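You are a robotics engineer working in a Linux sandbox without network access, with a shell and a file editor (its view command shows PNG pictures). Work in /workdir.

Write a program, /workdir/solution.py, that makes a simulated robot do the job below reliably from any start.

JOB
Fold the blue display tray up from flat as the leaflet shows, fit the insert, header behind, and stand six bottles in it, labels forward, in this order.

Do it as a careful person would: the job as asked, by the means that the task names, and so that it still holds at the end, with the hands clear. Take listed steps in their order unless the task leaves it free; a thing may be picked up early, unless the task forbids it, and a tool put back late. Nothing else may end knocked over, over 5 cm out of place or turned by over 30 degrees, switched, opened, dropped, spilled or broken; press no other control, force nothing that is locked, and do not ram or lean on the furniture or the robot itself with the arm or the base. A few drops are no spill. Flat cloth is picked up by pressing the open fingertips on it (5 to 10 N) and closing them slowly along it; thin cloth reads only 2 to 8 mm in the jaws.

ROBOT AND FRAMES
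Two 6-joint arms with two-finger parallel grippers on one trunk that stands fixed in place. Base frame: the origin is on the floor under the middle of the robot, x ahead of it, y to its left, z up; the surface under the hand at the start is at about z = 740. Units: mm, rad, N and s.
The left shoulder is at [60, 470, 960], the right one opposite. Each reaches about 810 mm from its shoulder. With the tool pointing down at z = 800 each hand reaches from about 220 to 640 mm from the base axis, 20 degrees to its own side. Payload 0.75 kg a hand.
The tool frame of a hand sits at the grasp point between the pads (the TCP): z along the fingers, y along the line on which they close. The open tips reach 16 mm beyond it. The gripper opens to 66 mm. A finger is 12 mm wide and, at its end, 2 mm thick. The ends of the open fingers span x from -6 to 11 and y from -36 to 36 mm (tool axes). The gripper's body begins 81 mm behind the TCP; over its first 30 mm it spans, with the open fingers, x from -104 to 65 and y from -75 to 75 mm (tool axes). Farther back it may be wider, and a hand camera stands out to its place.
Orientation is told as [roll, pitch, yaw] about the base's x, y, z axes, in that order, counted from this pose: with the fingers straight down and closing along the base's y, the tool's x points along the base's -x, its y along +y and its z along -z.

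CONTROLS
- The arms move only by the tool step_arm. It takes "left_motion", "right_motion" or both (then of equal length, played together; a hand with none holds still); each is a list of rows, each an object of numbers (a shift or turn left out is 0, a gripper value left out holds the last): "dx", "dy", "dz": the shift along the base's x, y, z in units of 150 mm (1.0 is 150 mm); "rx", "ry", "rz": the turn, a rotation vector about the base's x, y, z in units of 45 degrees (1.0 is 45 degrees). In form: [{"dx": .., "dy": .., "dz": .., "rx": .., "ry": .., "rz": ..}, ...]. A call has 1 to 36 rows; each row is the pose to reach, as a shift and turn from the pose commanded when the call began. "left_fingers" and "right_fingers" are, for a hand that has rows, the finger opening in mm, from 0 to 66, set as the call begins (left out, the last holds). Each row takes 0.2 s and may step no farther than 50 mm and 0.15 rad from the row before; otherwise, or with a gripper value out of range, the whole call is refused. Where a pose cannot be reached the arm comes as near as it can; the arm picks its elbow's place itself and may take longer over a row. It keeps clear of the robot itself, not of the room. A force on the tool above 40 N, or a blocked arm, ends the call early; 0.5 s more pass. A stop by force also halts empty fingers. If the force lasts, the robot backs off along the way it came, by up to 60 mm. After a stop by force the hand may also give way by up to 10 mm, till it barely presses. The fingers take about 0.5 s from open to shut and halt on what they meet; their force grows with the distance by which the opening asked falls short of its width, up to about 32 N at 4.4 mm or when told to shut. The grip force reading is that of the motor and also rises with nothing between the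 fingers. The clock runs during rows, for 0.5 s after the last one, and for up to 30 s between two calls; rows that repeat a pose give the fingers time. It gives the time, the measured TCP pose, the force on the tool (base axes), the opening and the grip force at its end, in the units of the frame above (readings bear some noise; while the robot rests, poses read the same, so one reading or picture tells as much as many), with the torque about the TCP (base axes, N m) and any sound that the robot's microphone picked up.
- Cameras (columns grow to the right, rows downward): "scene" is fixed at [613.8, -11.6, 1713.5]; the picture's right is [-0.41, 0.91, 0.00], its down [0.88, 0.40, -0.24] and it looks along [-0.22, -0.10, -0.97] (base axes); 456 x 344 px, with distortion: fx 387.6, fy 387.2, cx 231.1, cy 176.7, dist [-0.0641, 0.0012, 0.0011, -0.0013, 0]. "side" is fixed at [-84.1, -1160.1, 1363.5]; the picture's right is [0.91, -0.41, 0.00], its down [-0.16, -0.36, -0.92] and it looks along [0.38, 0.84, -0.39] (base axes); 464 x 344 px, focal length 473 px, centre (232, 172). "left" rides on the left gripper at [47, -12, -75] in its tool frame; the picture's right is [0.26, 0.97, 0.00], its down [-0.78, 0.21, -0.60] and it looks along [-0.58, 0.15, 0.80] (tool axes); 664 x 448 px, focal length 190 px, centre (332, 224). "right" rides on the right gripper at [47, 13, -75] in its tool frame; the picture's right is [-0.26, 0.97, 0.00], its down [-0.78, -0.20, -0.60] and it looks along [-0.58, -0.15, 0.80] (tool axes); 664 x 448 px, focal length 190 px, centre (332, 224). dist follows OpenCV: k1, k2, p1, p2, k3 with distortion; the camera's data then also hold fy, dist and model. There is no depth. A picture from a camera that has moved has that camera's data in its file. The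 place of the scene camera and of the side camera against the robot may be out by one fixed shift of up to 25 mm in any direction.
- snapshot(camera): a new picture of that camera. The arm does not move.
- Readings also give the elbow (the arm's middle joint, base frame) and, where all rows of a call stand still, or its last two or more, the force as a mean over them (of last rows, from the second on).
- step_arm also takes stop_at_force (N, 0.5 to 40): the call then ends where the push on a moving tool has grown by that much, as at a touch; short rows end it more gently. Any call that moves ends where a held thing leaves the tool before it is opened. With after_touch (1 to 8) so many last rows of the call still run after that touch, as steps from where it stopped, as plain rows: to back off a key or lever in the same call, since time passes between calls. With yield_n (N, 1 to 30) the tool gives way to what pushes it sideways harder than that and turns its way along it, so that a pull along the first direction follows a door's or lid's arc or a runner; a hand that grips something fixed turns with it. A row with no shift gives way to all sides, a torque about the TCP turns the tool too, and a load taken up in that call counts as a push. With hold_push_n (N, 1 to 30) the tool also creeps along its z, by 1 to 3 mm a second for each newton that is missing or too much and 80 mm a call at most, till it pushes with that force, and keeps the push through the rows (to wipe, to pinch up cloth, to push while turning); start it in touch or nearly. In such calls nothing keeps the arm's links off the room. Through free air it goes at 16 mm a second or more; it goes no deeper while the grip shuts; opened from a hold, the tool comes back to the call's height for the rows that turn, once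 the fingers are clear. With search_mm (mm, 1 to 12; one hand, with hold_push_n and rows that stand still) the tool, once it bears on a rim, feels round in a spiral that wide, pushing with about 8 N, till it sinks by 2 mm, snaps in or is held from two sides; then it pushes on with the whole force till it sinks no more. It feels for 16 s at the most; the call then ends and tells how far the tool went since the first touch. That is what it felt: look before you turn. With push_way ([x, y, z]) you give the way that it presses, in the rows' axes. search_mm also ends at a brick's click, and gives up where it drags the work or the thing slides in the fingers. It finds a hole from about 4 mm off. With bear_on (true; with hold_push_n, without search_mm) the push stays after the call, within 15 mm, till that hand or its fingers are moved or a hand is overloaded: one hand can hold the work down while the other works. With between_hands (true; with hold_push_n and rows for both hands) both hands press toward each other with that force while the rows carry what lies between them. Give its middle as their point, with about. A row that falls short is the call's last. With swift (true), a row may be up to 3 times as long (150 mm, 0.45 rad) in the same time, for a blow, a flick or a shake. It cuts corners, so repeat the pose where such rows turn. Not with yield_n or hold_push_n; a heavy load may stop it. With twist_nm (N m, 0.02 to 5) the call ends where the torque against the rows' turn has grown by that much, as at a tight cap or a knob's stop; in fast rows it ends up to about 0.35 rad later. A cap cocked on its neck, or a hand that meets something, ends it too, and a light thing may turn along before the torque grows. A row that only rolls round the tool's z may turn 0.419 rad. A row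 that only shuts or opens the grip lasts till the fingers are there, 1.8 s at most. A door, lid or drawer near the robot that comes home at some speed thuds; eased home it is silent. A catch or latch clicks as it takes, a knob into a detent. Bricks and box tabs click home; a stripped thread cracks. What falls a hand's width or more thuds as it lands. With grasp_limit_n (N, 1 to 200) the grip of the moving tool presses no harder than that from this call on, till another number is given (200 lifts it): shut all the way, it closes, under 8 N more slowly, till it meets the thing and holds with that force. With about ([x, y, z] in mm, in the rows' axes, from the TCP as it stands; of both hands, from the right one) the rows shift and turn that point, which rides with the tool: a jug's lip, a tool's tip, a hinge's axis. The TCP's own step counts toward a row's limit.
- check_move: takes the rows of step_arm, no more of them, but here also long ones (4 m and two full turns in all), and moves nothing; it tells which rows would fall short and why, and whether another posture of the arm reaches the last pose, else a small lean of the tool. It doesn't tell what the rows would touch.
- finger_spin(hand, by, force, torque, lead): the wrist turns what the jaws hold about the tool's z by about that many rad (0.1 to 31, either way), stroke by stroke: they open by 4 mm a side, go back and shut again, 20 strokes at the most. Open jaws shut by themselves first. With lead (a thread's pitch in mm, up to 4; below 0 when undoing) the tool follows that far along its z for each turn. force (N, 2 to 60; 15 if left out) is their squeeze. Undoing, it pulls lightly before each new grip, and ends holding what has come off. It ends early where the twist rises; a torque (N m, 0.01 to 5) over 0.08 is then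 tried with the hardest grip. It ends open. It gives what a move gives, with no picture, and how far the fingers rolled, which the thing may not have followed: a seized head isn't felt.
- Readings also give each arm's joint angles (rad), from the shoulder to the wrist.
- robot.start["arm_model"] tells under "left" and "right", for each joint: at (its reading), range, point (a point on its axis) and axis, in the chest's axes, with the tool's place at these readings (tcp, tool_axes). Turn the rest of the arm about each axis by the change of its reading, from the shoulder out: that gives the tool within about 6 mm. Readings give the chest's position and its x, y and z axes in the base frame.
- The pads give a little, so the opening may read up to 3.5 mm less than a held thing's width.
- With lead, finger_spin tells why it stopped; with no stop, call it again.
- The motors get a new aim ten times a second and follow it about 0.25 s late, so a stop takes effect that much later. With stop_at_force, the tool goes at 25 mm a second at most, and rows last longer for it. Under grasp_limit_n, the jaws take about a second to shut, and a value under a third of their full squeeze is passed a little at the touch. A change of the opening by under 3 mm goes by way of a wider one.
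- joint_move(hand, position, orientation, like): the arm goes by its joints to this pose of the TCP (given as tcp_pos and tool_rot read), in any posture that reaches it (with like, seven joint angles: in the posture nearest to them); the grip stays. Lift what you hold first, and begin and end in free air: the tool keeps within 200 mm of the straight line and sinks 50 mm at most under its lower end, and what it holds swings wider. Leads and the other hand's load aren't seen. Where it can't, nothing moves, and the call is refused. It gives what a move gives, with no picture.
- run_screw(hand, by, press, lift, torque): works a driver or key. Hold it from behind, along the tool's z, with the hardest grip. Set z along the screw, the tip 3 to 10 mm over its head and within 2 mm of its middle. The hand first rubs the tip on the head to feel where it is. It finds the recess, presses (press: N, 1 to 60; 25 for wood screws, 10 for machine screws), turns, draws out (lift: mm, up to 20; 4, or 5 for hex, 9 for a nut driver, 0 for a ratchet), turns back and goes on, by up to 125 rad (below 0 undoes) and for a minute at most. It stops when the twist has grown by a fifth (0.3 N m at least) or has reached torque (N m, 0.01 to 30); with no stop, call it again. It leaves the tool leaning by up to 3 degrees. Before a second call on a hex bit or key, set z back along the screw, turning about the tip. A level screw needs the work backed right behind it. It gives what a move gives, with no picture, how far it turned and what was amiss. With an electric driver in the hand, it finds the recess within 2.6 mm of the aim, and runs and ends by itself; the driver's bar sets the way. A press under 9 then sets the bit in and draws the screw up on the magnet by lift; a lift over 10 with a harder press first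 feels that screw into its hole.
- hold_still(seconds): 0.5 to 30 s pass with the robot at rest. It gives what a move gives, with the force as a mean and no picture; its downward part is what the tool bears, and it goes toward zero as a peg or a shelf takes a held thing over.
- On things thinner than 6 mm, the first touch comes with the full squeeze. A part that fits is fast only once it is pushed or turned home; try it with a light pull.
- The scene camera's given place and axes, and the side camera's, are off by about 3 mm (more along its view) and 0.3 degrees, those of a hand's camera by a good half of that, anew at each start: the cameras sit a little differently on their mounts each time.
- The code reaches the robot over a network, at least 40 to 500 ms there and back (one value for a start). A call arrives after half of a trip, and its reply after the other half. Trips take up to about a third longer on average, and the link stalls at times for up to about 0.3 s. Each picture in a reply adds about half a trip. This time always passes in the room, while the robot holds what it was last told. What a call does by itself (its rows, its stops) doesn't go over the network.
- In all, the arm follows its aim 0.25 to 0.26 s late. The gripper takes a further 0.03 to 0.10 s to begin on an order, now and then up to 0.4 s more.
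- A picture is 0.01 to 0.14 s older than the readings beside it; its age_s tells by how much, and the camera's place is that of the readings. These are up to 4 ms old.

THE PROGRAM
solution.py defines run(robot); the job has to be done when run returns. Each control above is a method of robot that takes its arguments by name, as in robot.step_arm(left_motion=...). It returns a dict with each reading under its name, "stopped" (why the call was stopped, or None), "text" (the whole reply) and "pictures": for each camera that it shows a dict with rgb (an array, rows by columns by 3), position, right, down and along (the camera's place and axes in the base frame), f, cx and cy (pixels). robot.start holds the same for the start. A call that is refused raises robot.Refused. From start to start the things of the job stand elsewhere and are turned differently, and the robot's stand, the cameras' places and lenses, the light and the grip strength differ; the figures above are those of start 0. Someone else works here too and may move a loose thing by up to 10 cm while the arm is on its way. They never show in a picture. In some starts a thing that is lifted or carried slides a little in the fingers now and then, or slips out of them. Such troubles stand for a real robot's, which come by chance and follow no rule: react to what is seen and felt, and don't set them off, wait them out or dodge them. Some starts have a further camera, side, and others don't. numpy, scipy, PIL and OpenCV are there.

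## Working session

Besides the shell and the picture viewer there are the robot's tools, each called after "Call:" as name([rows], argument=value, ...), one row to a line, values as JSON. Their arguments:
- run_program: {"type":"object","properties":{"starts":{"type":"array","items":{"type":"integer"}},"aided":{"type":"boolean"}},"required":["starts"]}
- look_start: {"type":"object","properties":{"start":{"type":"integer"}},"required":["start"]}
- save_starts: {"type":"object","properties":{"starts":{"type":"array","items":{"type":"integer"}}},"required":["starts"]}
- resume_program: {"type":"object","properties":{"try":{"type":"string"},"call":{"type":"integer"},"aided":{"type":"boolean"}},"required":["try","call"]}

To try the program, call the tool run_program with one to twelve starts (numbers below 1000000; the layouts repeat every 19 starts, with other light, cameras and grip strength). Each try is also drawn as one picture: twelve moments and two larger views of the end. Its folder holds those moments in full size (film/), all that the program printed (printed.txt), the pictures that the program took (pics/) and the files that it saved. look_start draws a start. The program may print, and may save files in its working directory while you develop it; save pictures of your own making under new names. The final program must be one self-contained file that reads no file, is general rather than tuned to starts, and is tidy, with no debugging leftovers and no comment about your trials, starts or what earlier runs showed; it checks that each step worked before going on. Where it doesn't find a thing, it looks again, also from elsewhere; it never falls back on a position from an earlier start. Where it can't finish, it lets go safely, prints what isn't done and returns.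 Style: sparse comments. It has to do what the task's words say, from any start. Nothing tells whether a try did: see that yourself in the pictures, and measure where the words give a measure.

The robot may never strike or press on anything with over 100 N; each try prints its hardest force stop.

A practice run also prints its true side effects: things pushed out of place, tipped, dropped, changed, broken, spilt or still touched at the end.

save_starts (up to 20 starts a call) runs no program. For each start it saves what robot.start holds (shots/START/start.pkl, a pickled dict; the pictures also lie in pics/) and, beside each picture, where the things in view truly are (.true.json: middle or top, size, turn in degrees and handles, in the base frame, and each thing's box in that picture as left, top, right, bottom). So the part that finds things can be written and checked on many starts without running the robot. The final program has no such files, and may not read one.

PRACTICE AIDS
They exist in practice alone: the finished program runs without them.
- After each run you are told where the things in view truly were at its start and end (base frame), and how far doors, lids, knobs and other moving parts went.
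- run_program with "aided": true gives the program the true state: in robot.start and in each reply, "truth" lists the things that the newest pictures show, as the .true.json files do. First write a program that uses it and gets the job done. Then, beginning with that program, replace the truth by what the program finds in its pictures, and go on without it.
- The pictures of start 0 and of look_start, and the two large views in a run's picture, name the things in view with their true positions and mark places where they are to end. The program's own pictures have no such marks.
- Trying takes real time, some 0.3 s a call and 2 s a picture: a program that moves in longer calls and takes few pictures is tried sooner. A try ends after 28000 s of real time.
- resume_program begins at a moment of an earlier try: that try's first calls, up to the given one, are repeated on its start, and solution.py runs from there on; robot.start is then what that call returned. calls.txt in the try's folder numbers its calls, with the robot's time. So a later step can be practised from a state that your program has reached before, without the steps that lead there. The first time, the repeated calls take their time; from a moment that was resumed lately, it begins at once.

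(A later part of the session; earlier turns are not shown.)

```bash
cd /workdir && cat src/d2_model.py src/d3_things.py src/d_tray.py
```

```text
# ---------------------------------------------------------------- the tray as a hinged model

WALL, END = 58.45, 90.7
WALL_HEIGHT = 47.55
EAR, TOP, INNER, END_EDGE = 88.6, 138.0, 142.8, 189.1
ENDS = {1: "right", -1: "left"}
SIDES = {1: "back", -1: "front"}


def tray_panels():
    """Each panel's flat outline, which of its edges are cut, and its creases (name, point, axis) down to the floor."""
    panels = [([(END, WALL), (-END, WALL), (-END, -WALL), (END, -WALL)], "0000", (1, 1), [])]
    for s, side in SIDES.items():
        wall = [(side, (0, WALL * s), (s, 0, 0))]
        panels.append(([(89.4, WALL), (89.4, 106), (-89.4, 106), (-89.4, WALL)], "0100", (1, s), wall))
        for e, end in ENDS.items():
            outline = [(EAR, 61.1), (139.5, 61.1), (143.5, 65.2), (143.5, 88.5), (118.3, 102.55), (EAR, 104.5)]
            panels.append((outline, "111110", (e, s), [(f"{end} {side} ear", (EAR * e, 0), (0, -e, 0))] + wall))
    for e, end in ENDS.items():
        outer, top, inner = ((f"{end} {name}", (x * e, 0), (0, -e, 0)) for name, x in (("outer", END), ("top", TOP), ("inner", INNER)))
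        panels += [([(END, -59.7), (TOP, -59.7), (TOP, 59.7), (END, 59.7)], "1010", (e, 1), [outer]),
                   ([(TOP, -57), (INNER, -57), (INNER, 57), (TOP, 57)], "1010", (e, 1), [top, outer]),
                   ([(INNER, -56.7), (END_EDGE, -53.6), (END_EDGE, 53.6), (INNER, 56.7)], "1110", (e, 1), [inner, top, outer])]
        panels += [([(END_EDGE, 21), (191, 21.5), (191, 41.5), (END_EDGE, 42)], "1110", (e, s), [inner, top, outer]) for s in SIDES]
    return [(np.c_[np.array(o) * flip, np.full(len(o), CARD / 2)], cut, creases) for o, cut, flip, creases in panels]


PANELS = tray_panels()
SLOTS = [np.array([(85, 19, CARD), (88.4, 19, CARD), (88.4, 43.6, CARD), (85, 43.6, CARD)]) * (e, s, 1) for e in ENDS for s in SIDES]
CREASES = sorted({c[0] for panel in PANELS for c in panel[2]})


class Frame:
    """A place and heading on the table."""

    def __init__(self, x, y, yaw):
        self.origin, self.yaw, self.R = vec(x, y, TABLE), yaw, rz(yaw)

    def at(self, *point):
        return self.origin + self.R @ vec(*point)

    def local(self, p):
        return (p - self.origin) @ self.R


def frame(state):
    return Frame(state["x"], state["y"], state["yaw"])


def flat_tray(x, y, yaw):
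    return dict(x=x, y=y, yaw=yaw, **dict.fromkeys(CREASES, 0.0))


def tray_faces(state, eye):
    """Polygons in the base frame that face the eye, in drawing order, each with 1 for blue or 0 for bare."""
    place = frame(state)
    eye, faces, edges = place.local(eye), [], []
    shut = tuple(end for end in ENDS.values() if state[f"{end} outer"] > 0.5)
    for P, cut, creases in PANELS:
        normal = UP
        if creases and creases[0][0].startswith(shut):
            cut = ""
        for name, point, axis in creases:
            R, point = expm(vec(*axis) * state[name]), vec(*point, CARD / 2)
            P, normal = (P - point) @ R.T + point, R @ normal
        half = normal * np.sign((eye - P[0]) @ normal) * CARD / 2
        faces.append((P + half, 1))
        if not creases and state["front"] < 1:
            faces += [(slot, 0) for slot in SLOTS]
        for a, b, is_cut in zip(P, np.roll(P, -1, 0), cut):
            out = a - P.mean(0)
            if is_cut == "1" and (out - (b - a) * (out @ (b - a)) / ((b - a) @ (b - a))) @ (eye - a) > 0:
                edges.append((np.array([a + half, b + half, b - half, a - half]), 0))
    return [(P @ place.R.T + place.origin, value) for P, value in faces + edges]


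def draw(view, polygons, scale):
    """Paints convex polygons as the view would see them, at a fraction of its size."""
    fine = 3 * scale
    image = np.zeros((int(view.h * scale) * 3, int(view.w * scale) * 3), np.uint8)
    for P, value in polygons:
        depth = (P - view.p) @ view.R[:, 2] - 15
        if depth.max() <= 0:
            continue
        if depth.min() < 0:
            kept = []
            for a, b, da, db in zip(P, np.roll(P, -1, 0), depth, np.roll(depth, -1)):
                kept += [a] * int(da >= 0) + [a + (b - a) * da / (da - db + 1e-12)] * int(da * db < 0)
            P = np.array(kept)
        u = (view.project(P) + 0.5) * fine - 0.5
        cv2.fillConvexPoly(image, cv2.convexHull(np.round(u * 16).astype(np.int32)), int(255 * value), cv2.LINE_8, 4)
    return cv2.resize(image, None, fx=1 / 3, fy=1 / 3, interpolation=cv2.INTER_AREA).astype(np.float32) / 255


def shrink(image, scale):
    h, w = image.shape[:2]
    k = round(1 / scale)
    return cv2.resize(image[:h // k * k, :w // k * k], (w // k, h // k), interpolation=cv2.INTER_AREA)


def disc(radius):
    return cv2.getStructuringElement(cv2.MORPH_ELLIPSE, (2 * radius + 1, 2 * radius + 1))


def blue_card(view):
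    """How much of each pixel is blue card, and whether the pixel tells anything."""
    blue, bright = view.blueness(), view.soft[..., 2]
    solid = cv2.morphologyEx(((blue > 0.24) & (bright > 60) & (view.free > 0)).astype(np.uint8), cv2.MORPH_OPEN, disc(2))
    count, labels, stats, _ = cv2.connectedComponentsWithStats(cv2.dilate(solid, disc(4)))
    if count < 2:
        raise Failed("no blue card in view")
    near = labels == 1 + stats[1:, 4].argmax()
    high = np.median(blue[near & (solid > 0)])
    low = np.median(blue[(blue < 0.2) & (bright > 90)])
    share = np.clip(0.5 + (blue - low - 0.42 * (high - low)) / (0.7 * (high - low)), 0, 1)
    dark = (bright < 0.62 * np.median(bright[near & (solid > 0)])) & (share < 0.7)
    dark = cv2.dilate(cv2.morphologyEx(dark.astype(np.uint8), cv2.MORPH_OPEN, disc(2)), disc(3))
    return share * near, view.free * (1 - dark) * (near | (share < 0.5))


class Match:
    """Fits named values of a model so that its drawing agrees with what the views show."""

    def __init__(self, views, shown, faces):
        self.views, self.faces = views, faces
        self.shown = [shown(view) for view in views]
        self.small = {}

    def residual(self, state, scale):
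        if scale not in self.small:
            self.small[scale] = [(shrink(a.astype(np.float32), scale), shrink(b.astype(np.float32), scale) ** 4) for a, b in self.shown]
        return np.concatenate([cv2.GaussianBlur((draw(view, self.faces(state, view.p), scale) - seen) * weight, (0, 0), 0.8).ravel()
                               for view, (seen, weight) in zip(self.views, self.small[scale])])

    def cost(self, state, scale):
        r = self.residual(state, scale)
        return float(r @ r) / scale ** 2

    def scan(self, state, name, values, scale=0.5):
        return min((dict(state, **{name: v}) for v in values), key=lambda s: self.cost(s, scale))

    def refine(self, state, names, scales=(0.125, 0.25, 0.5, 1), rounds=5):
        units = vec(*[1 if name in ("x", "y", "z") else 0.008 if name == "yaw" else 0.02 for name in names])
        for scale in scales:
            steps = units * 0.3 / scale

            def moved(d):
                return dict(state, **{name: state[name] + v for name, v in zip(names, d * steps)})

            for _ in range(rounds):
                r = self.residual(state, scale)
                J = np.array([self.residual(moved(d), scale) - r for d in np.eye(len(names))])
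                used = abs(J).sum(0) > 0
                J = J[:, used]
                d = -np.linalg.solve(J @ J.T + np.eye(len(names)) * 0.05, J @ r[used])
                tries = [(float(r @ r) / scale ** 2, 0)] + [(self.cost(moved(d * k), scale), k) for k in (1, 2.5)]
                if min(tries)[1] == 2.5:
                    tries.append((self.cost(moved(d * 7), scale), 7))
                d = d * min(tries)[1]
                state = moved(d)
                if abs(d).max() < 0.3:
                    break
        return state

    def misfit(self, state):
        """Area that disagrees, as a share of the model's area in view."""
        area = sum((draw(view, self.faces(state, view.p), 0.5) * shrink(weight.astype(np.float32), 0.5)).sum()
                   for view, (_, weight) in zip(self.views, self.shown))
        return self.cost(state, 0.5) / (4 * area + 1)


# ---------------------------------------------------------------- bottles

TALL, RADIUS = 96.0, 17.5
BOTTLE = [([(14.5, 0), (17, 2), (17.5, 9)], 1), ([(17.6, 9), (17.6, 68.3)], 0),
          ([(17.5, 68.3), (17, 72), (15, 75.5), (11.8, 78)], 1), ([(11.6, 78), (11.6, 82)], 1), ([(14, 82), (14, 95), (13, 96)], 0)]
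BOTTLE = [(np.vstack([circle(r, 28, z - TALL / 2) for r, z in rings]), value) for rings, value in BOTTLE]


def standing(x, y, floor=0.0):
    return dict(x=x, y=y, z=TABLE + floor + TALL / 2, yaw=0.0, tilt=0.0)


def middle(bottle):
    return vec(bottle["x"], bottle["y"], bottle["z"])


def axes(bottle):
    return rz(bottle["yaw"]) @ ry(bottle["tilt"])


def bottle_faces(bottle, eye):
    """Hulls in drawing order, each with 1 for dark glass."""
    p, R = middle(bottle), axes(bottle)
    level = (eye - p) @ R[:, 2]
    parts = sorted(BOTTLE, key=lambda part: -abs(np.clip(level, part[0][0, 2], part[0][-1, 2]) - level))
    return [(P @ R.T + p, value) for P, value in parts]


def glass(view):
    return ramp(view.soft[..., 2] / view.table[2], 0.72, 0.25) * ramp(view.blueness(), 0.32, 0.2)


def bottle_score(view, X, axis):
    """How much the view looks like a bottle with its middle at each of the points X."""
    facing = view.p - X
    facing -= (facing @ axis)[..., None] * axis
    facing /= np.linalg.norm(facing, axis=-1, keepdims=True) + 1e-9
    beside = np.cross(axis, facing)

    def on(image, *spots):
        return np.array([view.at(image, X + axis * (z - TALL / 2) + r * (np.cos(a) * facing + np.sin(a) * beside))
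                         for r, a, z in spots])

    dark, cream = glass(view), ramp(view.warmth(), 0.02, 0.07) * ramp(view.soft[..., 0] / view.table[0], 0.5, 0.7)
    top = [(0, 0, 94)] + [(9, a, 94) for a in (0, 1.57, -1.57, 3.14)] if axis[2] > 0.5 else [(14, a, z) for a in (-0.7, 0, 0.7) for z in (86, 92)]
    shoulder = on(dark, *[(16.6, a, 72.5) for a in (-1.2, -0.8, -0.4, 0, 0.4, 0.8, 1.2)]).mean(0)
    label = on(dark, *[(17.5, a, z) for a in (-0.6, 0.6) for z in (20, 55)]).mean(0)
    around = on(dark, (25, 1.57, 75), (25, -1.57, 75)).mean(0)
    return (shoulder - on(dark, *top).mean(0) - 0.5 * around - 0.5 * label).clip(0) * on(cream, *top).mean(0)


def spot_bottles(view, xs=(200, 700), ys=(-250, 580), floor=0.0, lying=False):
    """Scores and rough poses of what looks like bottles, the best first."""
    X = grid(xs, ys, 2.0 + lying, TABLE + floor + (RADIUS if lying else TALL / 2))
    ways = np.arange(0, 6.28, 0.2618) if lying else [0.0]
    scores = np.array([bottle_score(view, X, rz(a) @ vec(1, 0, 0) if lying else UP) for a in ways])
    score, found = cv2.GaussianBlur(scores.max(0), (0, 0), 0.8), []
    while score.max() > 0.12:
        k = np.unravel_index(score.argmax(), score.shape)
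        found.append((score[k], dict(zip("xyz", X[k]), yaw=ways[scores[:, k[0], k[1]].argmax()], tilt=lying * np.pi / 2)))
        score[np.linalg.norm(X - X[k], axis=-1) < 30] = 0
    return found


def fit_bottle(view, bottle, names=("x", "y")):
    """The pose that best explains the dark glass in the view, and the misfit."""
    hull = np.vstack([P for P, _ in bottle_faces(bottle, view.p)])
    part = view.crop(hull, 24)
    for scales, reach in (((0.5,), 12), ((1,), 3)):
        hull = np.vstack([P for P, _ in bottle_faces(bottle, view.p)])
        near = cv2.dilate(draw(part, [(hull, 1)], 1), disc(reach))
        match = Match([part], lambda v: (glass(v), v.free * near), bottle_faces)
        bottle = match.refine(bottle, names, scales, 8)
    return bottle, match.misfit(bottle)


def label_heading(view, bottle):
    """The way in which the label's green dot faces, if it is in view."""
    p, R = middle(bottle), axes(bottle)
    eye = (view.p - p) @ R
    span = np.arccos(min(RADIUS / np.hypot(*eye[:2]), 1)) - 0.1
    angles = np.arctan2(eye[1], eye[0]) + np.linspace(-span, span, 81)
    X = np.array([[(RADIUS * np.cos(a), RADIUS * np.sin(a), z - TALL / 2) for a in angles] for z in np.arange(24, 43.0)])
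    r, g, b = np.moveaxis(view.soft / view.table, -1, 0)
    green = view.at(ramp((g - np.maximum(r, (r + b) / 2)) / (g + 0.1), 0.04, 0.12), X @ R.T + p).sum(0)
    if span < 0.3 or green.sum() * span * RADIUS / 40 < 10:
        return None
    a = green @ angles / green.sum()
    way = R @ vec(np.cos(a), np.sin(a), 0)
    return np.arctan2(way[1], way[0])


# ---------------------------------------------------------------- the insert

DECK, HEADER_Y, HEADER_TOP, HOLE = 20.0, 50.3, 125.0, 18.5
HOLES = np.array([(x, y, DECK) for y in (19.8, -28.3) for x in (54, 0, -54)])
SLAB = np.array([(x * a, y * b, z) for x, y in ((83, 50.5), (78, 55.5)) for a in (1, -1) for b in (1, -1) for z in (0, DECK)])
HEADER = np.array([(x, HEADER_Y + y, z) for x in (75, -75) for y in (1, -1) for z in (DECK, HEADER_TOP)])


def spot_insert(view, xs=(220, 760), ys=(-760, -100), floor=0.0):
    """The score and rough pose of what looks most like the insert."""
    step, pad = 3.0, 108
    xs, ys = (xs[0] - pad, xs[1] + pad), (ys[0] - pad, ys[1] + pad)

    def plane(image, z):
        return view.at(image, grid(xs, ys, step, TABLE + floor + z)).astype(np.float32)

    def mean(image, kernel):
        return cv2.filter2D(image, -1, kernel / kernel.sum())

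    radius = np.hypot(*np.mgrid[-8:9, -8:9]) * step
    red, warm = plane(view.soft[..., 0], DECK), ramp(view.warmth(), 0.01, 0.05) * ramp(view.soft[..., 0] / view.table[0], 0.6, 0.8)
    rim = cv2.erode(cv2.blur(red, (2, 2)), ((radius > 21.5) & (radius < 24)).astype(np.uint8))
    hole = ramp(1 - mean(red, 1.0 * (radius < 16)) / (rim + 1), 0.0, 0.25) * (rim > 0.5 * view.table[0])
    if floor:
        hole = np.maximum(hole, bottle_score(view, grid(xs, ys, step, TABLE + floor + TALL / 2), UP).astype(np.float32))
    band = ramp(view.blueness(), 0.15, 0.3)
    cues = [(hole, HOLES, 1.0), (plane(warm, DECK), [(x, y) for x in (-77, -27, 27, 77) for y in (-50, -4, 44)], 0.2),
            (plane(band, 111), [(x, HEADER_Y) for x in (-70, -25, 25, 70)], 0.25),
            (plane(view.greenness(), 63.5), [(0, HEADER_Y)], 1.5),
            (plane(warm, 115), [(x, HEADER_Y) for x in (-68, -25, 25, 68)], 0.25)]
    k, best = int(pad / step), (0.0, None)
    h, w = red.shape[0] - 2 * k, red.shape[1] - 2 * k
    for yaw in np.arange(-np.pi, np.pi, rad(4)):
        score = np.zeros((h, w), np.float32)
        for image, points, weight in cues:
            for i, j in np.round(np.array(points)[:, :2] @ rz(yaw)[:2, :2].T / step).astype(int) + k:
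                score += weight * image[i:i + h, j:j + w]
        score = cv2.blur(score, (3, 3))
        if score.max() > best[0]:
            i, j = np.unravel_index(score.argmax(), score.shape)
            best = score.max(), (vec(xs[0] + pad + i * step, ys[0] + pad + j * step, TABLE + floor), rz(yaw))
    return best


def fit_insert(view, pose, slack=(20, 20, 0.01, 1e-4, 1e-4, 0.2), reaches=(7, 4, 2.5, 2), holes=range(6)):
    """Fits the rims of the holes; gives the pose and how many rims' worth of edge agrees."""
    p0, R0 = pose
    N = np.tile(circle(1, 32), (len(holes), 1))
    P, x = np.repeat(HOLES[list(holes)], 32, 0) + N * HOLE, np.zeros(6)

    def seen(x, P):
        return view.project(P @ (R0 @ expm(x[3:])).T + p0 + R0 @ x[:3])

    eye = (view.p - p0) @ R0
    cross = P + (eye - P) * ((HEADER_Y - P[:, 1:2]) / (eye[1] - P[:, 1:2] + 1e-9))
    hidden = (eye[1] > HEADER_Y) & (abs(cross[:, 0]) < 80) & (cross[:, 2] < HEADER_TOP + 12)
    for reach in reaches:
        u = seen(x, P)
        t = seen(x, P + np.cross(UP, N) * 0.5) - u
        n = np.c_[t[:, 1], -t[:, 0]] / np.linalg.norm(t, axis=1)[:, None]
        n *= np.sign(((seen(x, P + N * 0.5) - u) * n).sum(1))[:, None]
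        line = u[:, None] + n[:, None] * np.arange(-reach - 2, reach + 2.1, 0.5)[:, None]
        red, free = view.sample(view.soft[..., 0], line), view.sample(view.free, line)
        rise = red[:, 5:-3] - red[:, 3:-5]
        score = rise * (red[:, 8:] > 1.12 * red[:, :-8]) * (free[:, 8:] * free[:, :-8] > 0.9)
        ok = (score.max(1) > 4) & ~hidden
        if ok.sum() < 24:
            return pose, 0.0
        goal = u + n * (0.5 * peak(score, rise) - reach)[:, None]
        x, r, _ = robust_fit(lambda x: ((seen(x, P) - goal) * n).sum(1)[ok], x, [0.01] * 3 + [1e-5] * 3, vec(*slack), reach / 4)
    return (p0 + R0 @ x[:3], R0 @ expm(x[3:])), (abs(r) < 0.7).sum() / 32


def header_shown(view, pose):
    """Whether the header's green dot is seen where this pose puts it."""
    return view.at(view.greenness(), pose[0] + (circle(9, 8) @ rx(np.pi / 2) + (0, HEADER_Y - 1, 63.5)) @ pose[1].T).mean() > 0.25


# ---------------------------------------------------------------- the flat blank

BLANK_EDGES = [((0, 106), (88, 106)), ((90, 104.4), (118.3, 102.55)), ((118.3, 102.55), (143.5, 88.5)),
               ((143.5, 88.5), (143.5, 65.2)), ((141, 56.7), (189.1, 53.6)), ((189.1, 53.6), (189.1, 43)),
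               ((189.1, 20), (189.1, 0))]


def blank_outline(step=4.0):
    points, normals = [], []
    for a, b in np.array(BLANK_EDGES, float):
        t = unit(b - a)
        for s in np.arange(2, np.linalg.norm(b - a) - 1.5, step):
            for flip in ((1, 1), (1, -1), (-1, 1), (-1, -1)):
                points.append([*(a + t * s) * flip, CARD])
                normals.append([*vec(-t[1], t[0]) * flip, 0])
    return np.array(points), np.array(normals)


def blue_edges(view, X, N, T, reach, p=None, R=None):
    """Where blue card ends near the points X, searching along N: pixels, their normals, which were found."""
    u = view.project(X, p, R)
    t = view.project(X + T * 0.5, p, R) - u
    n = np.c_[t[:, 1], -t[:, 0]] / (np.linalg.norm(t, axis=1)[:, None] + 1e-9)
    n *= np.sign(((view.project(X + N * 0.5, p, R) - u) * n).sum(1))[:, None]
    line = u[:, None] + n[:, None] * np.arange(-reach - 3, reach + 3.1, 0.5)[:, None]
    blue, red, free = (view.sample(i, line) for i in (view.blueness(), view.soft[..., 0], view.free))
    rise = red[:, 7:-5] - red[:, 5:-7]
    score = rise * ((blue[:, :-12] > 0.2) & (blue[:, 12:] < blue[:, :-12] - 0.12) & (red[:, 12:] > 60)
                    & (free[:, :-12] > 0.9) & (free[:, 12:] > 0.9))
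    return u + n * (0.5 * peak(score, rise) - reach)[:, None], n, score.max(1) > 6


def sight_blank(view, pose, reaches=(30, 20, 12, 8, 5, 4, 3, 3)):
    """The camera's pose in the frame of the flat blank, with its information matrix and the share of edge found."""
    X, N = blank_outline()
    T, spin = np.cross(N, UP), rz(pose[2])
    p, R = spin.T @ (view.p - [*pose[:2], TABLE]), spin.T @ view.R
    x = np.zeros(6)
    for reach in reaches:
        pc, Rc = p + x[:3], expm(x[3:]) @ R
        P = X - np.outer(((pc - X) * N).sum(1) > 0, [0, 0, 0.9])
        goal, n, ok = blue_edges(view, P, N, T, reach, pc, Rc)
        ok &= (P - pc) @ Rc[:, 2] > 20
        if ok.sum() < 30:
            return None
        x, r, info = robust_fit(lambda x: ((view.project(P[ok], p + x[:3], expm(x[3:]) @ R) - goal[ok]) * n[ok]).sum(1),
                                x, [0.01] * 3 + [1e-5] * 3, vec(25, 25, 25, 0.12, 0.12, 0.12), reach / 5, 1.0)
    shown = (view.sample(view.free, view.project(X, pc, Rc)) > 0.9) & ((X - pc) @ Rc[:, 2] > 20)
    return p + x[:3], expm(x[3:]) @ R, info, (abs(r) < 1).sum() / max(shown.sum(), 1)


def calibrate(hands, sightings, poses):
    """Fits both arms' errors and the blank's poses to all sightings (view, index of the pose, result)."""
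    n = len(CAL_SD)
    floor = np.diag(np.r_[[0.3] * 3, [0.0012] * 3] ** 2)
    weights = [np.linalg.cholesky(np.linalg.inv(np.linalg.inv(s[2] + np.eye(6) * 1e-4) + floor)).T for _, _, s in sightings]

    def residual(x):
        out = [x[:2 * n] / np.tile(CAL_SD, 2), (x[2 * n:] - np.ravel(poses)) / 100]
        for (view, k, (ps, Rs, _, _)), W in zip(sightings, weights):
            i = hands.index(view.hand)
            p, R = view.hand.camera(view.q, x[i * n:i * n + n])
            pose = x[2 * n + 3 * k:]
            spin = rz(pose[2])
            out.append(W @ np.r_[spin.T @ (p - [*pose[:2], TABLE]) - ps, logm(spin.T @ R @ Rs.T)])
        return np.concatenate(out)

    x = np.r_[hands[0].cal, hands[1].cal, np.ravel(poses)]
    for _ in range(3):
        r, J = jacobian(residual, x, np.full(len(x), 1e-5))
        x = x - np.linalg.lstsq(J, r, rcond=None)[0]
    hands[0].cal, hands[1].cal = x[:n], x[n:2 * n]
    return list(x[2 * n:].reshape(-1, 3)), residual(x)[2 * n + 3 * len(poses):].reshape(-1, 6)
```

```bash
cd /workdir && cat dev/devlib.py; cat brief o; ls runs | tail -5; ls runs/054* | head -30; nproc
```

```text
import pickle,glob,sys,os,contextlib,traceback,time,json
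exec(''.join(open(f).read() for f in sorted(glob.glob('/workdir/src/*.py'))))
np.set_printoptions(suppress=True,precision=1,linewidth=170)
ROBOT=[None];BASE=[0]
class Rec:
    def __init__(s,robot):
        s.robot=robot;s.start=robot.start;s.Refused=robot.Refused;s.log=[('start',{},robot.start,None)];s.last=robot.start;s.known={}
    def __getattr__(s,name):
        f=getattr(s.robot,name)
        def g(**kw):
            r=f(**kw); s.log.append((name,kw,r,None));s.last=r
            if name!='snapshot':
                ex=[l for l in r['text'].split('\n') if l and not l.startswith(('left_','right_','time','chest','left joints','right joints','stops so far'))]
                if ex or r['stopped']: print('   !!',ncall(),(r['stopped'] or '')[:80],[e[:130] for e in ex if not e.startswith('stopped')])
            return r
        return g
    def save(s): pickle.dump([None]*BASE[0]+s.log,open('log.pkl','wb'))
def ncall(): return BASE[0]+len(ROBOT[0].log)-1
def truth(r,name): return [t for t in r.get('truth',[]) if t['name']==name]
def brief(r):
    t=truth(r,'blue display tray')
    return ' '.join('%s=%.0f'%(''.join(w[0] for w in t['name'].split()[3:]),t['now']) for t in r.get('truth',[]) if abs(t.get('now',0))>1.5)+(' @%d,%d,%d %d t%s'%(*t[0]['centre'],t[0]['yaw'],t[0]['tilt']) if t else '')
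def log(*a):
    if ROBOT[0] is None: return print(*a)
    r=ROBOT[0];print(ncall(),*a,*(['|',brief(r.last)[:110]] if a[0] in('see','find') else []))
def tell(s): return '%.1f %.1f %.1f '%(s['x'],s['y'],np.degrees(s['yaw']))+' '.join('%s=%.1f'%(''.join(w[0] for w in k.split()),np.degrees(s[k])) for k in CREASES if abs(s[k])>.02)
class Pk(pickle.Pickler):
    def persistent_id(s,o):
        if o is ROBOT[0] and o is not None: return 'robot'
        if isinstance(o,type) and globals().get(o.__name__) is o and o.__module__==Hand.__module__: return o.__name__
class Up(pickle.Unpickler):
    def persistent_load(s,n): return ROBOT[0] if n=='robot' else globals()[n]
def keep(job,k):
    Pk(open(f'state_{k}.pkl','wb')).dump((job,ncall()));print('## step',k,'call',ncall(),'cpu %d'%time.process_time())
def rundir(run): return f'/workdir/runs/{run}' if run and os.path.isdir(f'/workdir/runs/{run}') else sorted(glob.glob(f'/workdir/runs/{run}*'))[-1]
def restore(run,k):
    job,BASE[0]=Up(open(f'{rundir(run)}/state_{k}.pkl','rb')).load();return job
def dev_run(robot,main):
    robot=ROBOT[0]=Rec(robot)
    try:
        with contextlib.redirect_stdout(open('out.txt','w',buffering=1)):
            try: main(robot)
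            except Exception: print(''.join(l for l in traceback.format_exc().splitlines(True) if not l.startswith('    '))[-700:])
    finally: robot.save()
def getlog(run): return pickle.load(open(rundir(run)+'/log.pkl','rb'))
def save_sheet(ims,cols=2,scale=1):
    sys.path.insert(0,'/workdir/dev');from util import montage;montage(ims,cols,'/workdir/pics/sheet.png',scale)
def sheet(run,ids=None,cam=None,scale=1,cols=3,crop=None):
    ims=[]
    for i,e in enumerate(getlog(run)):
        if e and e[0]=='snapshot' and (ids is None or i in ids) and (cam is None or e[1]['camera']==cam):
            im=np.array(e[2]['pictures'][e[1]['camera']]['rgb'])
            if crop: im=im[crop[1]:crop[3],crop[0]:crop[2]].copy()
            cv2.putText(im,str(i),(3,16),0,.55,(255,0,0),2);ims.append(im)
    save_sheet(ims,cols,scale)
def load_view(L,i,rig):
    n,kw,r,_=L[i];cam=kw['camera'];pic=r['pictures'][cam]
    if cam in('scene','side'): return View(pic)
    h=getattr(rig,cam);h.read([x[2] for x in L[:i] if x and "left_joint angles" in x[2]][-1]);v=View(pic,*h.camera(h.q,h.cal));v.free=finger_mask(v,h.mount,h.width);v.hand=h;v.q=h.q;return v
def overlay(v,polys,weight=None):
    im=v.rgb.copy()
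    if weight is not None: im[weight<.5]//=2
    m=(draw(v,polys,1)>.5).astype(np.uint8);im[(m-cv2.erode(m,np.ones((3,3),np.uint8)))>0]=(255,0,0);return im
def shot(k):
    s=pickle.load(open(f'/workdir/shots/{k}/start.pkl','rb'));T={}
    for f in glob.glob(f'/workdir/shots/{k}/pics/*.true.json'):
        for t in json.load(open(f))['things']: T[t['name'],tuple(t['centre'])]=t
    return s,list(T.values())
def hand_boxes(w):
    B=[((-24,-77,-100),(24,77,-77)),((-120,-26,-142),(-40,26,-97)),((25,-25,-93),(66,25,-72)),((-42,-35,-200),(35,35,-100))]
    for s in (1,-1):
        for z0,z1,x0,x1,t in ((4,16,-4,11,7),(-10,4,-10,14,13),(-30,-10,-17,18,21),(-77,-30,-27,28,26)):
            y=sorted((s*w/2,s*(w/2+t)));B.append(((x0,y[0],z0),(x1,y[1],z1)))
    return np.array(B,float)
def hands_gap(a,wa,b,wb):
    g=np.stack(np.meshgrid(*[np.linspace(0,1,5)]*3),-1).reshape(-1,3);best=1e9
    for (p,R),w,(p2,R2),w2 in ((a,wa,b,wb),(b,wb,a,wa)):
        B=hand_boxes(w);P=(B[:,None,0]+(B[:,None,1]-B[:,None,0])*g).reshape(-1,3);P=(P@R.T+p-p2)@R2;C=hand_boxes(w2)
        best=min(best,np.linalg.norm(np.maximum(np.maximum(C[:,None,0]-P,P-C[:,None,1]),0),axis=-1).min())
    return best
def play(robot,run=None,first=0,last=99,at=None,prep=None):
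    job=restore(run,first) if run else Job(robot)
    if run:
        for k,v in vars(Bottles(job.rig)).items(): vars(job.bottles).setdefault(k,v)
    if at:
        BASE[0]=at
        for h in job.rig.hands: h.read(robot.start);h.resync()
        if prep: exec(prep)
        _sb(job)
    for k,(name,step) in enumerate(job.steps()):
        if first<=k<=last:
            if not job.attempt(name,step): return print('GAVE UP',name)
            keep(job,k+1)

_sb=Job.stand_back
def sb(s):
    print('   FAIL at',ncall(),[(f.name,f.lineno) for f in traceback.extract_tb(sys.exc_info()[2])][1:]);_sb(s)
Job.stand_back=sb

def calls(run,a,b,state=None,side=None):
    L=getlog(run);rig=restore(run,state or 1).rig
    for i in range(a,b+1):
        name,kw,r,_=L[i]
        if name!='step_arm': print(i,name,kw);continue
        sd='left' if 'left_motion' in kw else 'right';h=getattr(rig,sd);h.read(r);p,R=h.pose()
        print(i,sd[0],len(kw[sd+'_motion']),kw.get(sd+'_fingers'),kw.get('grasp_limit_n'),h.point()-UP*TABLE,'w%.1f g%.0f'%(h.width,h.grip),h.force,brief(r)[-60:],(r['stopped'] or '')[:40],r.get('heard') or '')
#!/bin/bash
cd /workdir; n=${1:-$(ls runs | tail -1 | cut -c1-3)}
for d in runs/${n}_*; do echo "== $d $(grep '## step' $d/out.txt | tail -1)"; grep -E "FAIL|GAVE|Error|^[a-z].*: |!!" $d/out.txt | grep -v "heard: click, click" | cut -c1-${W:-170} | head -${N:-8}; done
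#!/bin/bash
for d in $(ls -d /workdir/runs/$(ls /workdir/runs | tail -1 | cut -c1-3)_*); do echo "== $d"; cut -c1-${W:-200} $d/out.txt; done
054_start107
054_start108
054_start109
054_start110
054_start111
runs/054_start100:
calls.txt
film
film.png
log.pkl
out.txt
pics
printed.txt
solution.py
state_1.pkl
state_10.pkl
state_11.pkl
state_2.pkl
state_3.pkl
state_4.pkl
state_5.pkl
state_6.pkl
state_7.pkl
state_8.pkl
state_9.pkl

runs/054_start101:
calls.txt
film
film.png
log.pkl
out.txt
pics
printed.txt
solution.py
2
```

```bash
cd /workdir && for d in runs/054_*; do echo "== $d"; awk '/## step 4/{f=1} /## step 6/{f=0} f' $d/out.txt | grep -E "see|caught|pinched|rolled|FAIL|wall:|step" | cut -c1-110 | head -24; done | head -230
```

```text
== runs/054_start100
## step 4 call 173 cpu 25
175 see 373.7 -87.4 -87.2 b=-2.4 0.0033 |  @376,-93,741 92 t0
188 caught [42.2  3.3] 52.7
189 pinched [45.9  1.5] 59.2
192 rolled 0.62 [21.3 27.4] 42.5
198 see 374.3 -90.0 -86.7 b=-2.3 0.0032 |  @376,-96,741 93 t0
212 caught [44.7  3.1] 53.2
213 pinched [46.6  1.7] 61.3
216 rolled 0.41 [32.1 20.3] 45.8
222 see 371.1 -91.1 -86.6 b=7.8 0.0032 |  @373,-97,741 93 t0
228 pinched [42.9  2.2] 54.5
229 rolled 0.41 [31.  19.4] 43.9
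234 see 361.4 -93.1 -88.1 b=8.8 0.0037 |  @364,-99,741 91 t0
256 see 417.7 -96.6 -89.8 b=87.2 0.0029 | fw=86 @420,-103,741 89 t0
## step 5 call 256 cpu 29
258 see 417.6 -96.4 -89.8 b=87.2 f=1.5 0.0024 | fw=86 @420,-103,741 89 t0
271 caught [47.3  3.7] 53.9
272 pinched [46.3  0.9] 62.3
275 rolled 0.62 [33.7 31.9] 47.8
281 see 418.3 -96.0 -89.9 b=87.2 f=19.3 0.0028 |  @421,-102,741 89 t0
304 see 418.5 -96.7 -90.1 b=87.2 f=85.6 0.0054 | fw=86 bw=86 @421,-103,741 89 t0
== runs/054_start101
## step 4 call 216 cpu 45
218 see 377.0 -81.6 -92.6  0.0035 |  @376,-84,741 -93 t0
232 caught [42.3  5. ] 52.2
233 pinched [44.9  1.5] 60.7
236 rolled 0.62 [21.1 27.7] 43.8
242 see 379.0 -84.0 -92.3  0.0036 |  @378,-86,741 -92 t0
255 caught [44.8  4.9] 54.7
256 pinched [45.6  1.3] 60.4
259 rolled 0.62 [21.1 26.9] 42.5
265 see 378.5 -85.7 -95.0 b=14.2 0.0036 |  @377,-88,741 -95 t0
287 see 419.3 -93.2 -89.8 b=86.3 0.0035 | bw=87 @419,-96,741 -90 t0
## step 5 call 287 cpu 48
289 see 419.0 -93.2 -89.9 b=86.3 f=1.2 0.0028 | bw=87 @419,-96,741 -90 t0
302 caught [47.9  4.4] 54.4
303 pinched [47.2  1. ] 62.2
306 rolled 0.62 [33.5 33.1] 49.2
312 see 419.7 -93.5 -89.8 b=86.3 f=21.0 0.0029 |  @419,-96,741 -90 t0
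335 see 421.3 -96.5 -89.9 b=86.3 f=85.0 0.0060 | bw=87 fw=86 @422,-99,741 -90 t0
== runs/054_start102
## step 4 call 160 cpu 24
162 see 385.2 -89.2 -92.0 b=-3.2 0.0038 |  @380,-88,741 -92 t0
176 caught [45.7  5. ] 53.7
177 pinched [47.  2.] 61.5
180 rolled 0.62 [22.2 27.3] 43.6
186 see 384.9 -89.1 -94.9 b=7.5 0.0034 |  @380,-88,741 -95 t0
192 pinched [44.8  1.8] 60.2
193 rolled 0.62 [25.7 28.6] 44.9
198 see 376.1 -89.4 -97.0 b=10.2 0.0033 |  @371,-88,741 -97 t0
220 see 419.1 -94.7 -90.0 b=87.4 0.0026 | bw=87 @414,-94,741 -90 t0
## step 5 call 220 cpu 27
222 see 418.6 -94.7 -89.9 b=87.4 0.0029 | bw=87 @414,-94,741 -90 t0
235 caught [47.9  5.1] 55.4
236 pinched [47.  1.] 63.1
239 rolled 0.62 [32.1 32.9] 49.5
245 see 420.4 -94.8 -90.0 b=87.4 f=18.7 0.0030 |  @415,-94,741 -90 t0
269 see 419.5 -96.0 -89.9 b=87.4 f=85.1 0.0057 | bw=86 fw=86 @415,-95,741 -90 t0
== runs/054_start103
## step 4 call 168 cpu 29
170 see 390.4 -87.5 -94.0 b=-2.5 0.0037 |  @390,-82,741 -93 t0
183 caught [43.4  4.3] 52.4
184 pinched [47.6  3.2] 62.3
187 rolled 0.62 [20.9 28.9] 44.4
193 see 392.6 -89.4 -93.6 b=-2.4 0.0049 |  @392,-84,741 -93 t0
the back wall: the left arm cannot reach [474. -14. 756.]
   FAIL at 202 [('<lambda>', 2048), ('raise_wall', 1260), ('pinch_up', 1177), ('catch', 1166), ('land', 1161),
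208 see 393.9 -89.5 -93.5 b=-3.2 0.0036 |  @393,-84,741 -92 t0
the back wall: the left arm cannot reach [476. -14. 759.]
   FAIL at 215 [('<lambda>', 2048), ('raise_wall', 1260), ('pinch_up', 1177), ('catch', 1166), ('land', 1160),
222 see 393.5 -89.1 -93.4 b=-2.8 0.0036 |  @393,-83,741 -93 t0
the back wall: the left arm cannot reach [475. -13. 756.]
   FAIL at 231 [('<lambda>', 2048), ('raise_wall', 1260), ('pinch_up', 1177), ('catch', 1166), ('land', 1161),
238 see 395.3 -88.9 -93.2 b=-2.2 0.0044 |  @395,-83,741 -92 t0
the back wall: the left arm cannot reach [477. -13. 759.]
   FAIL at 245 [('<lambda>', 2048), ('raise_wall', 1260), ('pinch_up', 1177), ('catch', 1166), ('land', 1160),
252 see 396.7 -89.3 -93.5 b=-3.0 0.0036 |  @396,-83,741 -92 t0
the back wall: the left arm cannot reach [478. -14. 769.]
   FAIL at 258 [('<lambda>', 2048), ('raise_wall', 1260), ('pinch_up', 1177), ('catch', 1166), ('land', 1159),
266 see 396.3 -89.0 -93.1 b=-1.9 0.0041 |  @396,-84,741 -92 t0
the back wall: the left arm cannot reach [478. -13. 759.]
   FAIL at 273 [('<lambda>', 2048), ('raise_wall', 1260), ('pinch_up', 1177), ('catch', 1166), ('land', 1160),
280 see 396.4 -88.6 -93.0 b=-2.5 0.0044 |  @396,-83,741 -92 t0
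== runs/054_start104
## step 4 call 169 cpu 24
171 see 385.6 -82.3 -88.5 b=-2.6 0.0033 |  @378,-89,741 92 t0
186 caught [47.3  9.8] 56.0
187 pinched [46.2  2.6] 59.9
190 rolled 0.62 [22.5 28.2] 42.4
196 see 381.6 -80.7 -90.7 b=10.5 0.0037 |  @374,-87,741 90 t0
218 see 418.1 -90.7 -90.1 b=87.5 0.0031 | fw=87 @410,-97,741 90 t0
## step 5 call 218 cpu 27
220 see 417.6 -90.4 -89.9 b=87.5 0.0030 | fw=87 @410,-97,741 90 t0
233 caught [45.6  7.5] 52.5
234 pinched [47.6  2.1] 63.2
237 rolled 0.62 [23.2 31.3] 46.5
243 see 414.2 -92.8 -90.4 b=87.5 0.0029 |  @406,-100,741 90 t0
256 caught [47.  8.] 51.7
257 pinched [49.1  1.7] 64.4
260 rolled 0.62 [26.3 31.9] 47.8
266 see 405.9 -95.8 -90.9 b=87.5 0.0035 | fw=86 @398,-103,741 89 t0
279 caught [45.8  7.7] 51.4
280 pinched [47.9  1.8] 63.8
283 rolled 0.62 [25.1 33.2] 50.0
289 see 401.8 -97.3 -91.0 b=87.5 f=1.3 0.0036 |  @394,-104,741 89 t0
302 caught [46.2  7.7] 51.9
303 pinched [47.9  2.2] 62.5
306 rolled 0.62 [25.2 31. ] 46.8
== runs/054_start105
## step 4 call 173 cpu 25
175 see 381.6 -88.7 -93.7 b=-4.4 0.0035 |  @387,-88,741 -93 t0
189 caught [45.1  5.2] 54.0
190 pinched [46.4  1.2] 60.9
193 rolled 0.62 [24.4 27.9] 43.9
199 see 379.1 -88.8 -95.6 b=10.0 0.0034 |  @385,-89,741 -95 t0
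221 see 417.0 -95.3 -89.7 b=87.1 0.0026 | bw=86 @422,-95,741 -90 t0
## step 5 call 221 cpu 27
223 see 416.7 -95.5 -89.7 b=87.1 f=1.5 0.0023 | bw=86 @422,-95,741 -90 t0
236 caught [47.9  4.4] 54.1
237 pinched [46.6  1. ] 61.9
240 rolled 0.62 [32.9 32.6] 47.8
246 see 421.0 -94.8 -89.5 b=87.1 f=20.0 0.0026 |  @427,-94,741 -89 t0
269 see 421.4 -95.3 -89.8 b=87.1 f=85.6 0.0054 | bw=86 fw=86 @427,-95,741 -90 t0
== runs/054_start106
## step 4 call 156 cpu 23
158 see 377.1 -85.7 -93.9 b=-3.6 0.0035 |  @375,-80,741 87 t0
171 caught [46.7  6.1] 54.2
172 pinched [47.1  2. ] 59.5
175 rolled 0.62 [28.6 28. ] 42.9
181 see 371.8 -85.5 -95.4 b=11.3 0.0027 |  @370,-80,741 85 t0
204 see 422.2 -92.9 -90.1 b=88.2 0.0026 | fw=87 @420,-86,741 91 t0
## step 5 call 204 cpu 26
206 see 421.8 -92.9 -90.0 b=88.2 f=1.3 0.0024 | fw=87 @420,-86,741 91 t0
219 caught [46.4  5.7] 52.8
220 pinched [45.9  1.4] 60.9
223 rolled 0.62 [32.4 32.3] 47.3
229 see 425.4 -92.4 -89.7 b=88.2 f=18.6 0.0031 |  @424,-86,741 91 t0
251 see 414.5 -90.6 -89.8 b=88.2 f=84.2 0.0061 | fw=87 bw=86 @413,-85,741 91 t0
== runs/054_start107
## step 4 call 162 cpu 24
164 see 380.8 -88.5 -94.5 b=-3.0 0.0033 |  @379,-88,741 -94 t0
177 caught [44.8  5.6] 55.3
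178 pinched [45.9  1.9] 60.2
181 rolled 0.62 [20.9 26. ] 41.1
187 see 379.5 -90.0 -96.5 b=7.5 0.0027 |  @377,-90,741 -96 t0
193 pinched [44.8  2.1] 59.7
194 rolled 0.62 [31.  28.9] 45.3
199 see 373.1 -91.1 -98.3 b=16.2 0.0027 |  @371,-91,741 -98 t0
221 see 418.7 -93.1 -89.9 b=87.2 0.0022 | bw=87 @416,-93,741 -90 t0
## step 5 call 221 cpu 27
223 see 418.4 -92.6 -89.9 b=87.2 f=2.0 0.0027 | bw=87 @416,-93,741 -90 t0
236 caught [47.9  5.2] 54.5
237 pinched [47.5  1. ] 63.2
240 rolled 0.62 [33.  33.5] 50.1
246 see 419.9 -93.4 -90.3 b=87.2 f=20.8 0.0023 |  @418,-93,741 -90 t0
268 see 418.4 -93.3 -89.9 b=87.2 f=85.3 0.0058 | bw=87 fw=86 @417,-94,741 -90 t0
== runs/054_start108
## step 4 call 186 cpu 28
188 see 378.4 -82.7 -87.6 b=-1.7 0.0028 |  @376,-85,741 92 t0
201 caught [44.9  4.8] 53.9
202 pinched [46.3  1.4] 60.5
205 rolled 0.62 [22.1 27.2] 43.4
211 see 380.2 -82.6 -87.4 b=-2.5 0.0030 |  @378,-85,741 93 t0
225 caught [46.4  5. ] 54.5
226 pinched [47.   1.4] 60.8
229 rolled 0.41 [33.1 19.7] 45.5
235 see 372.4 -81.7 -88.9 b=8.7 0.0030 |  @371,-84,741 91 t0
257 see 416.9 -95.1 -90.3 b=87.2 0.0026 | fw=87 @415,-97,741 90 t0
## step 5 call 257 cpu 31
259 see 416.1 -96.0 -90.1 b=87.2 0.0023 | fw=87 @415,-97,741 90 t0
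272 caught [45.7  4.3] 53.6
273 pinched [47.8  0.9] 61.3
276 rolled 0.62 [27.2 29.1] 44.6
282 see 411.8 -97.6 -90.9 b=87.2 f=19.0 0.0024 |  @410,-98,741 89 t0
304 see 419.8 -95.4 -90.1 b=87.2 f=85.0 0.0054 | fw=87 bw=86 @418,-96,741 90 t0
== runs/054_start109
## step 4 call 171 cpu 25
173 see 373.7 -80.4 -92.5 b=-4.5 0.0035 |  @377,-78,741 -92 t0
186 caught [47.2  6. ] 55.4
187 pinched [46.7  2.4] 60.9
190 rolled 0.62 [22.  28.5] 44.0
196 see 373.8 -82.4 -95.3 b=10.2 0.0035 |  @376,-80,741 -95 t0
218 see 418.9 -93.6 -90.1 b=87.8 0.0030 | bw=87 @421,-91,741 -90 t0
## step 5 call 218 cpu 27
220 see 418.4 -93.7 -90.1 b=87.8 0.0033 | bw=87 @421,-91,741 -90 t0
234 caught [46.1  5.1] 55.3
235 pinched [44.7  1.5] 60.3
238 rolled 0.62 [31.1 33.6] 49.0
244 see 423.5 -92.0 -89.7 b=87.8 f=18.8 0.0034 |  @426,-90,741 -90 t0
267 see 417.0 -91.2 -89.9 b=87.8 f=85.5 0.0062 | bw=87 fw=86 @420,-89,741 -90 t0
== runs/054_start110
## step 4 call 161 cpu 24
163 see 371.7 -83.2 -87.8 b=-2.6 0.0032 |  @370,-86,741 -88 t0
176 caught [43.1  4.1] 54.5
177 pinched [45.3  1.3] 60.0
180 rolled 0.62 [21.  26.3] 43.0
186 see 372.1 -86.7 -89.8 b=11.1 0.0035 |  @370,-90,741 -90 t0
209 see 417.6 -94.4 -89.7 b=87.0 0.0026 | bw=87 @416,-97,741 -90 t0
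## step 5 call 209 cpu 26
211 see 417.3 -94.3 -89.6 b=87.0 0.0022 | bw=87 @416,-97,741 -90 t0
225 caught [46.7  4.1] 51.7
226 pinched [47.5  0.7] 62.8
229 rolled 0.62 [24.7 29.7] 45.9
235 see 410.8 -96.6 -89.7 b=87.0 f=1.2 0.0028 |  @409,-99,741 -90 t0
249 caught [46.7  4. ] 52.3
250 pinched [47.6  1. ] 62.1
253 rolled 0.62 [30.3 30.1] 45.7
259 see 411.9 -97.7 -89.6 b=87.0 f=18.2 0.0030 |  @410,-100,741 -90 t0
281 see 420.2 -94.6 -89.9 b=87.0 f=85.1 0.0057 | bw=87 fw=86 @419,-97,741 -90 t0
== runs/054_start111
## step 4 call 158 cpu 25
160 see 370.9 -94.2 -87.2 b=-3.6 0.0047 |  @368,-93,741 -87 t0
174 caught [46.1  4.1] 54.1
175 pinched [46.1  1.8] 60.7
178 rolled 0.41 [31.8 20.2] 46.7
184 see 362.2 -95.0 -87.9 b=7.5 0.0039 |  @359,-94,741 -88 t0
190 pinched [45.4  1.9] 59.3
191 rolled 0.41 [28.9 18.6] 41.8
196 see 350.0 -96.3 -88.6 b=8.1 0.0040 |  @347,-95,741 -88 t0
206 see 379.3 -80.5 -90.1 b=7.7 0.0037 |  @376,-79,741 -90 t0
212 pinched [45.1  2. ] 59.3
213 rolled 0.62 [22.1 26.5] 41.5
218 see 372.6 -79.4 -94.0 b=9.3 0.0031 |  @369,-78,741 -94 t0
240 see 418.9 -91.0 -89.9 b=88.1 0.0031 | bw=87 @415,-89,741 -90 t0
## step 5 call 240 cpu 29
242 see 418.7 -91.5 -89.8 b=88.1 0.0029 | bw=87 @415,-89,741 -90 t0
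255 caught [46.5  4.5] 53.9
256 pinched [47.5  0.7] 62.5
259 rolled 0.62 [32.  31.9] 48.5
```

```bash
cd /workdir && awk '/## step 4/{exit} 1' runs/054_start104/out.txt | grep -E "sight|cal|see|step|slid" | cut -c1-220; for d in runs/054_*; do echo $d $(grep " cal " $d/out.txt | tail -1 | cut -c1-200); done
```

```text
5 sight right [ 462.8 -154.2   -1.5] 0.98
5 cal 1 471.6 -133.0 -83.1  [0.1]
7 sight right [ 469.  -133.4   -1.4] 0.99
7 cal 1 469.4 -129.0 -82.8  [0.6 0.4]
9 sight right [ 469.8 -129.2   -1.4] 0.99
9 cal 1 469.2 -131.5 -81.1  [0.8 0.7 0.6]
12 sight left [ 471.8 -121.6   -1.4] 0.99
12 cal 1 470.8 -136.2 -80.4  [0.9 0.8 0.3 0.2]
14 sight left [ 475.8 -136.4   -1.4] 0.91
14 cal 1 471.8 -138.2 -80.1  [0.9 0.8 0.3 0.2 0.2]
16 sight left [ 472.7 -138.7   -1.4] 0.99
16 cal 1 471.7 -138.1 -79.9  [0.9 0.8 0.3 0.2 0.3 0.2]
## step 1 call 17 cpu 7
## step 2 call 109 cpu 15
## step 3 call 124 cpu 16
126 see 471.4 -138.0 -79.8  0.0011 |  @464,-137,741 100 t0
132 slid [ 0.1 -0.3  2.5] [ 5.7 -0.6 10.9]
136 see 395.5 -87.5 -76.0  0.0014 |  @387,-88,741 104 t0
147 slid [ 0.  -2.7  1.9] [7.6 1.  4.7]
154 see 385.8 -89.0 -88.1  0.0013 |  @378,-89,741 92 t0
157 sight right [384.3 -87.1  -1.5] 0.99
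157 cal 2 383.4 -88.3 -88.0  [1.1 0.9 0.3 0.2 0.4 0.2 0.3]
159 sight right [384.9 -88.7  -1.5] 0.99
159 cal 2 386.3 -87.6 -88.1  [0.7 0.8 0.9 0.3 0.4 0.2 0.3 0.8]
161 sight right [386.9 -89.1  -1.5] 0.99
161 cal 2 386.3 -87.7 -88.2  [0.8 0.7 0.9 0.3 0.4 0.3 0.3 1.  0.6]
164 sight left [381.4 -65.5  -1.5] 0.99
164 cal 2 383.9 -79.6 -88.0  [0.7 0.9 0.8 1.1 2.1 1.6 0.6 1.  0.9 3. ]
166 sight left [393.5 -75.5  -1.5] 0.98
166 cal 2 383.1 -81.2 -88.1  [0.8 1.  0.6 1.6 2.5 2.3 0.7 1.3 0.7 3.6 1.7]
168 sight left [381.7 -82.1  -1.5] 0.99
168 cal 2 382.9 -81.5 -88.2  [0.7 1.  0.6 1.8 2.7 2.2 0.8 1.3 0.7 3.7 2.2 1.5]
runs/054_start100 172 cal 2 373.1 -87.2 -87.0 [0.7 0.6 0.5 0.7 0.7 0.7 0.2 0.4 0.4 0.5 0.7 0.7]
runs/054_start101 215 cal 2 375.2 -81.6 -92.4 [0.8 0.6 0.6 0.6 0.2 1.1 0.5 0.6 0.8 1. 0.9 0.5]
runs/054_start102 159 cal 2 384.3 -88.5 -91.9 [0.5 0.7 0.7 0.5 0.8 1.2 0.4 0.9 0.4 0.6 0.4 0.6]
runs/054_start103 167 cal 2 389.7 -87.5 -93.9 [0.6 1.1 0.7 0.6 1.1 0.5 0.3 1. 0.4 0.8 0.7 0.4]
runs/054_start104 168 cal 2 382.9 -81.5 -88.2 [0.7 1. 0.6 1.8 2.7 2.2 0.8 1.3 0.7 3.7 2.2 1.5]
runs/054_start105 172 cal 2 380.7 -88.2 -93.6 [0.8 0.5 0.7 0.7 0.6 0.9 0.5 0.6 1.3 0.5 0.5 0.3]
runs/054_start106 155 cal 2 377.1 -85.8 -93.7 [0.4 0.4 0.3 0.4 0.9 0.9 0.3 0.6 0.5 0.6 1.2 0.6]
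runs/054_start107 161 cal 2 379.8 -88.1 -94.3 [0.8 0.4 0.4 1. 0.5 0.7 0.4 0.6 0.5 0.4 0.9 0.6]
runs/054_start108 185 cal 2 378.7 -83.1 -87.4 [0.3 0.5 0.4 0.8 0.9 0.5 0.5 0.5 0.4 0.7 0.5 0.7]
runs/054_start109 170 cal 2 373.6 -80.4 -92.5 [0.5 0.7 0.4 0.6 0.5 0.6 0.4 0.4 0.3 0.4 0.7 0.2]
runs/054_start110 160 cal 2 371.4 -83.4 -87.6 [0.4 0.5 0.5 0.7 0.5 0.7 0.5 0.5 0.4 0.9 0.5 0.7]
runs/054_start111 157 cal 2 370.5 -94.1 -87.0 [0.6 0.7 0.7 0.5 0.7 0.5 0.5 0.7 0.4 0.5 0.7 0.5]
```

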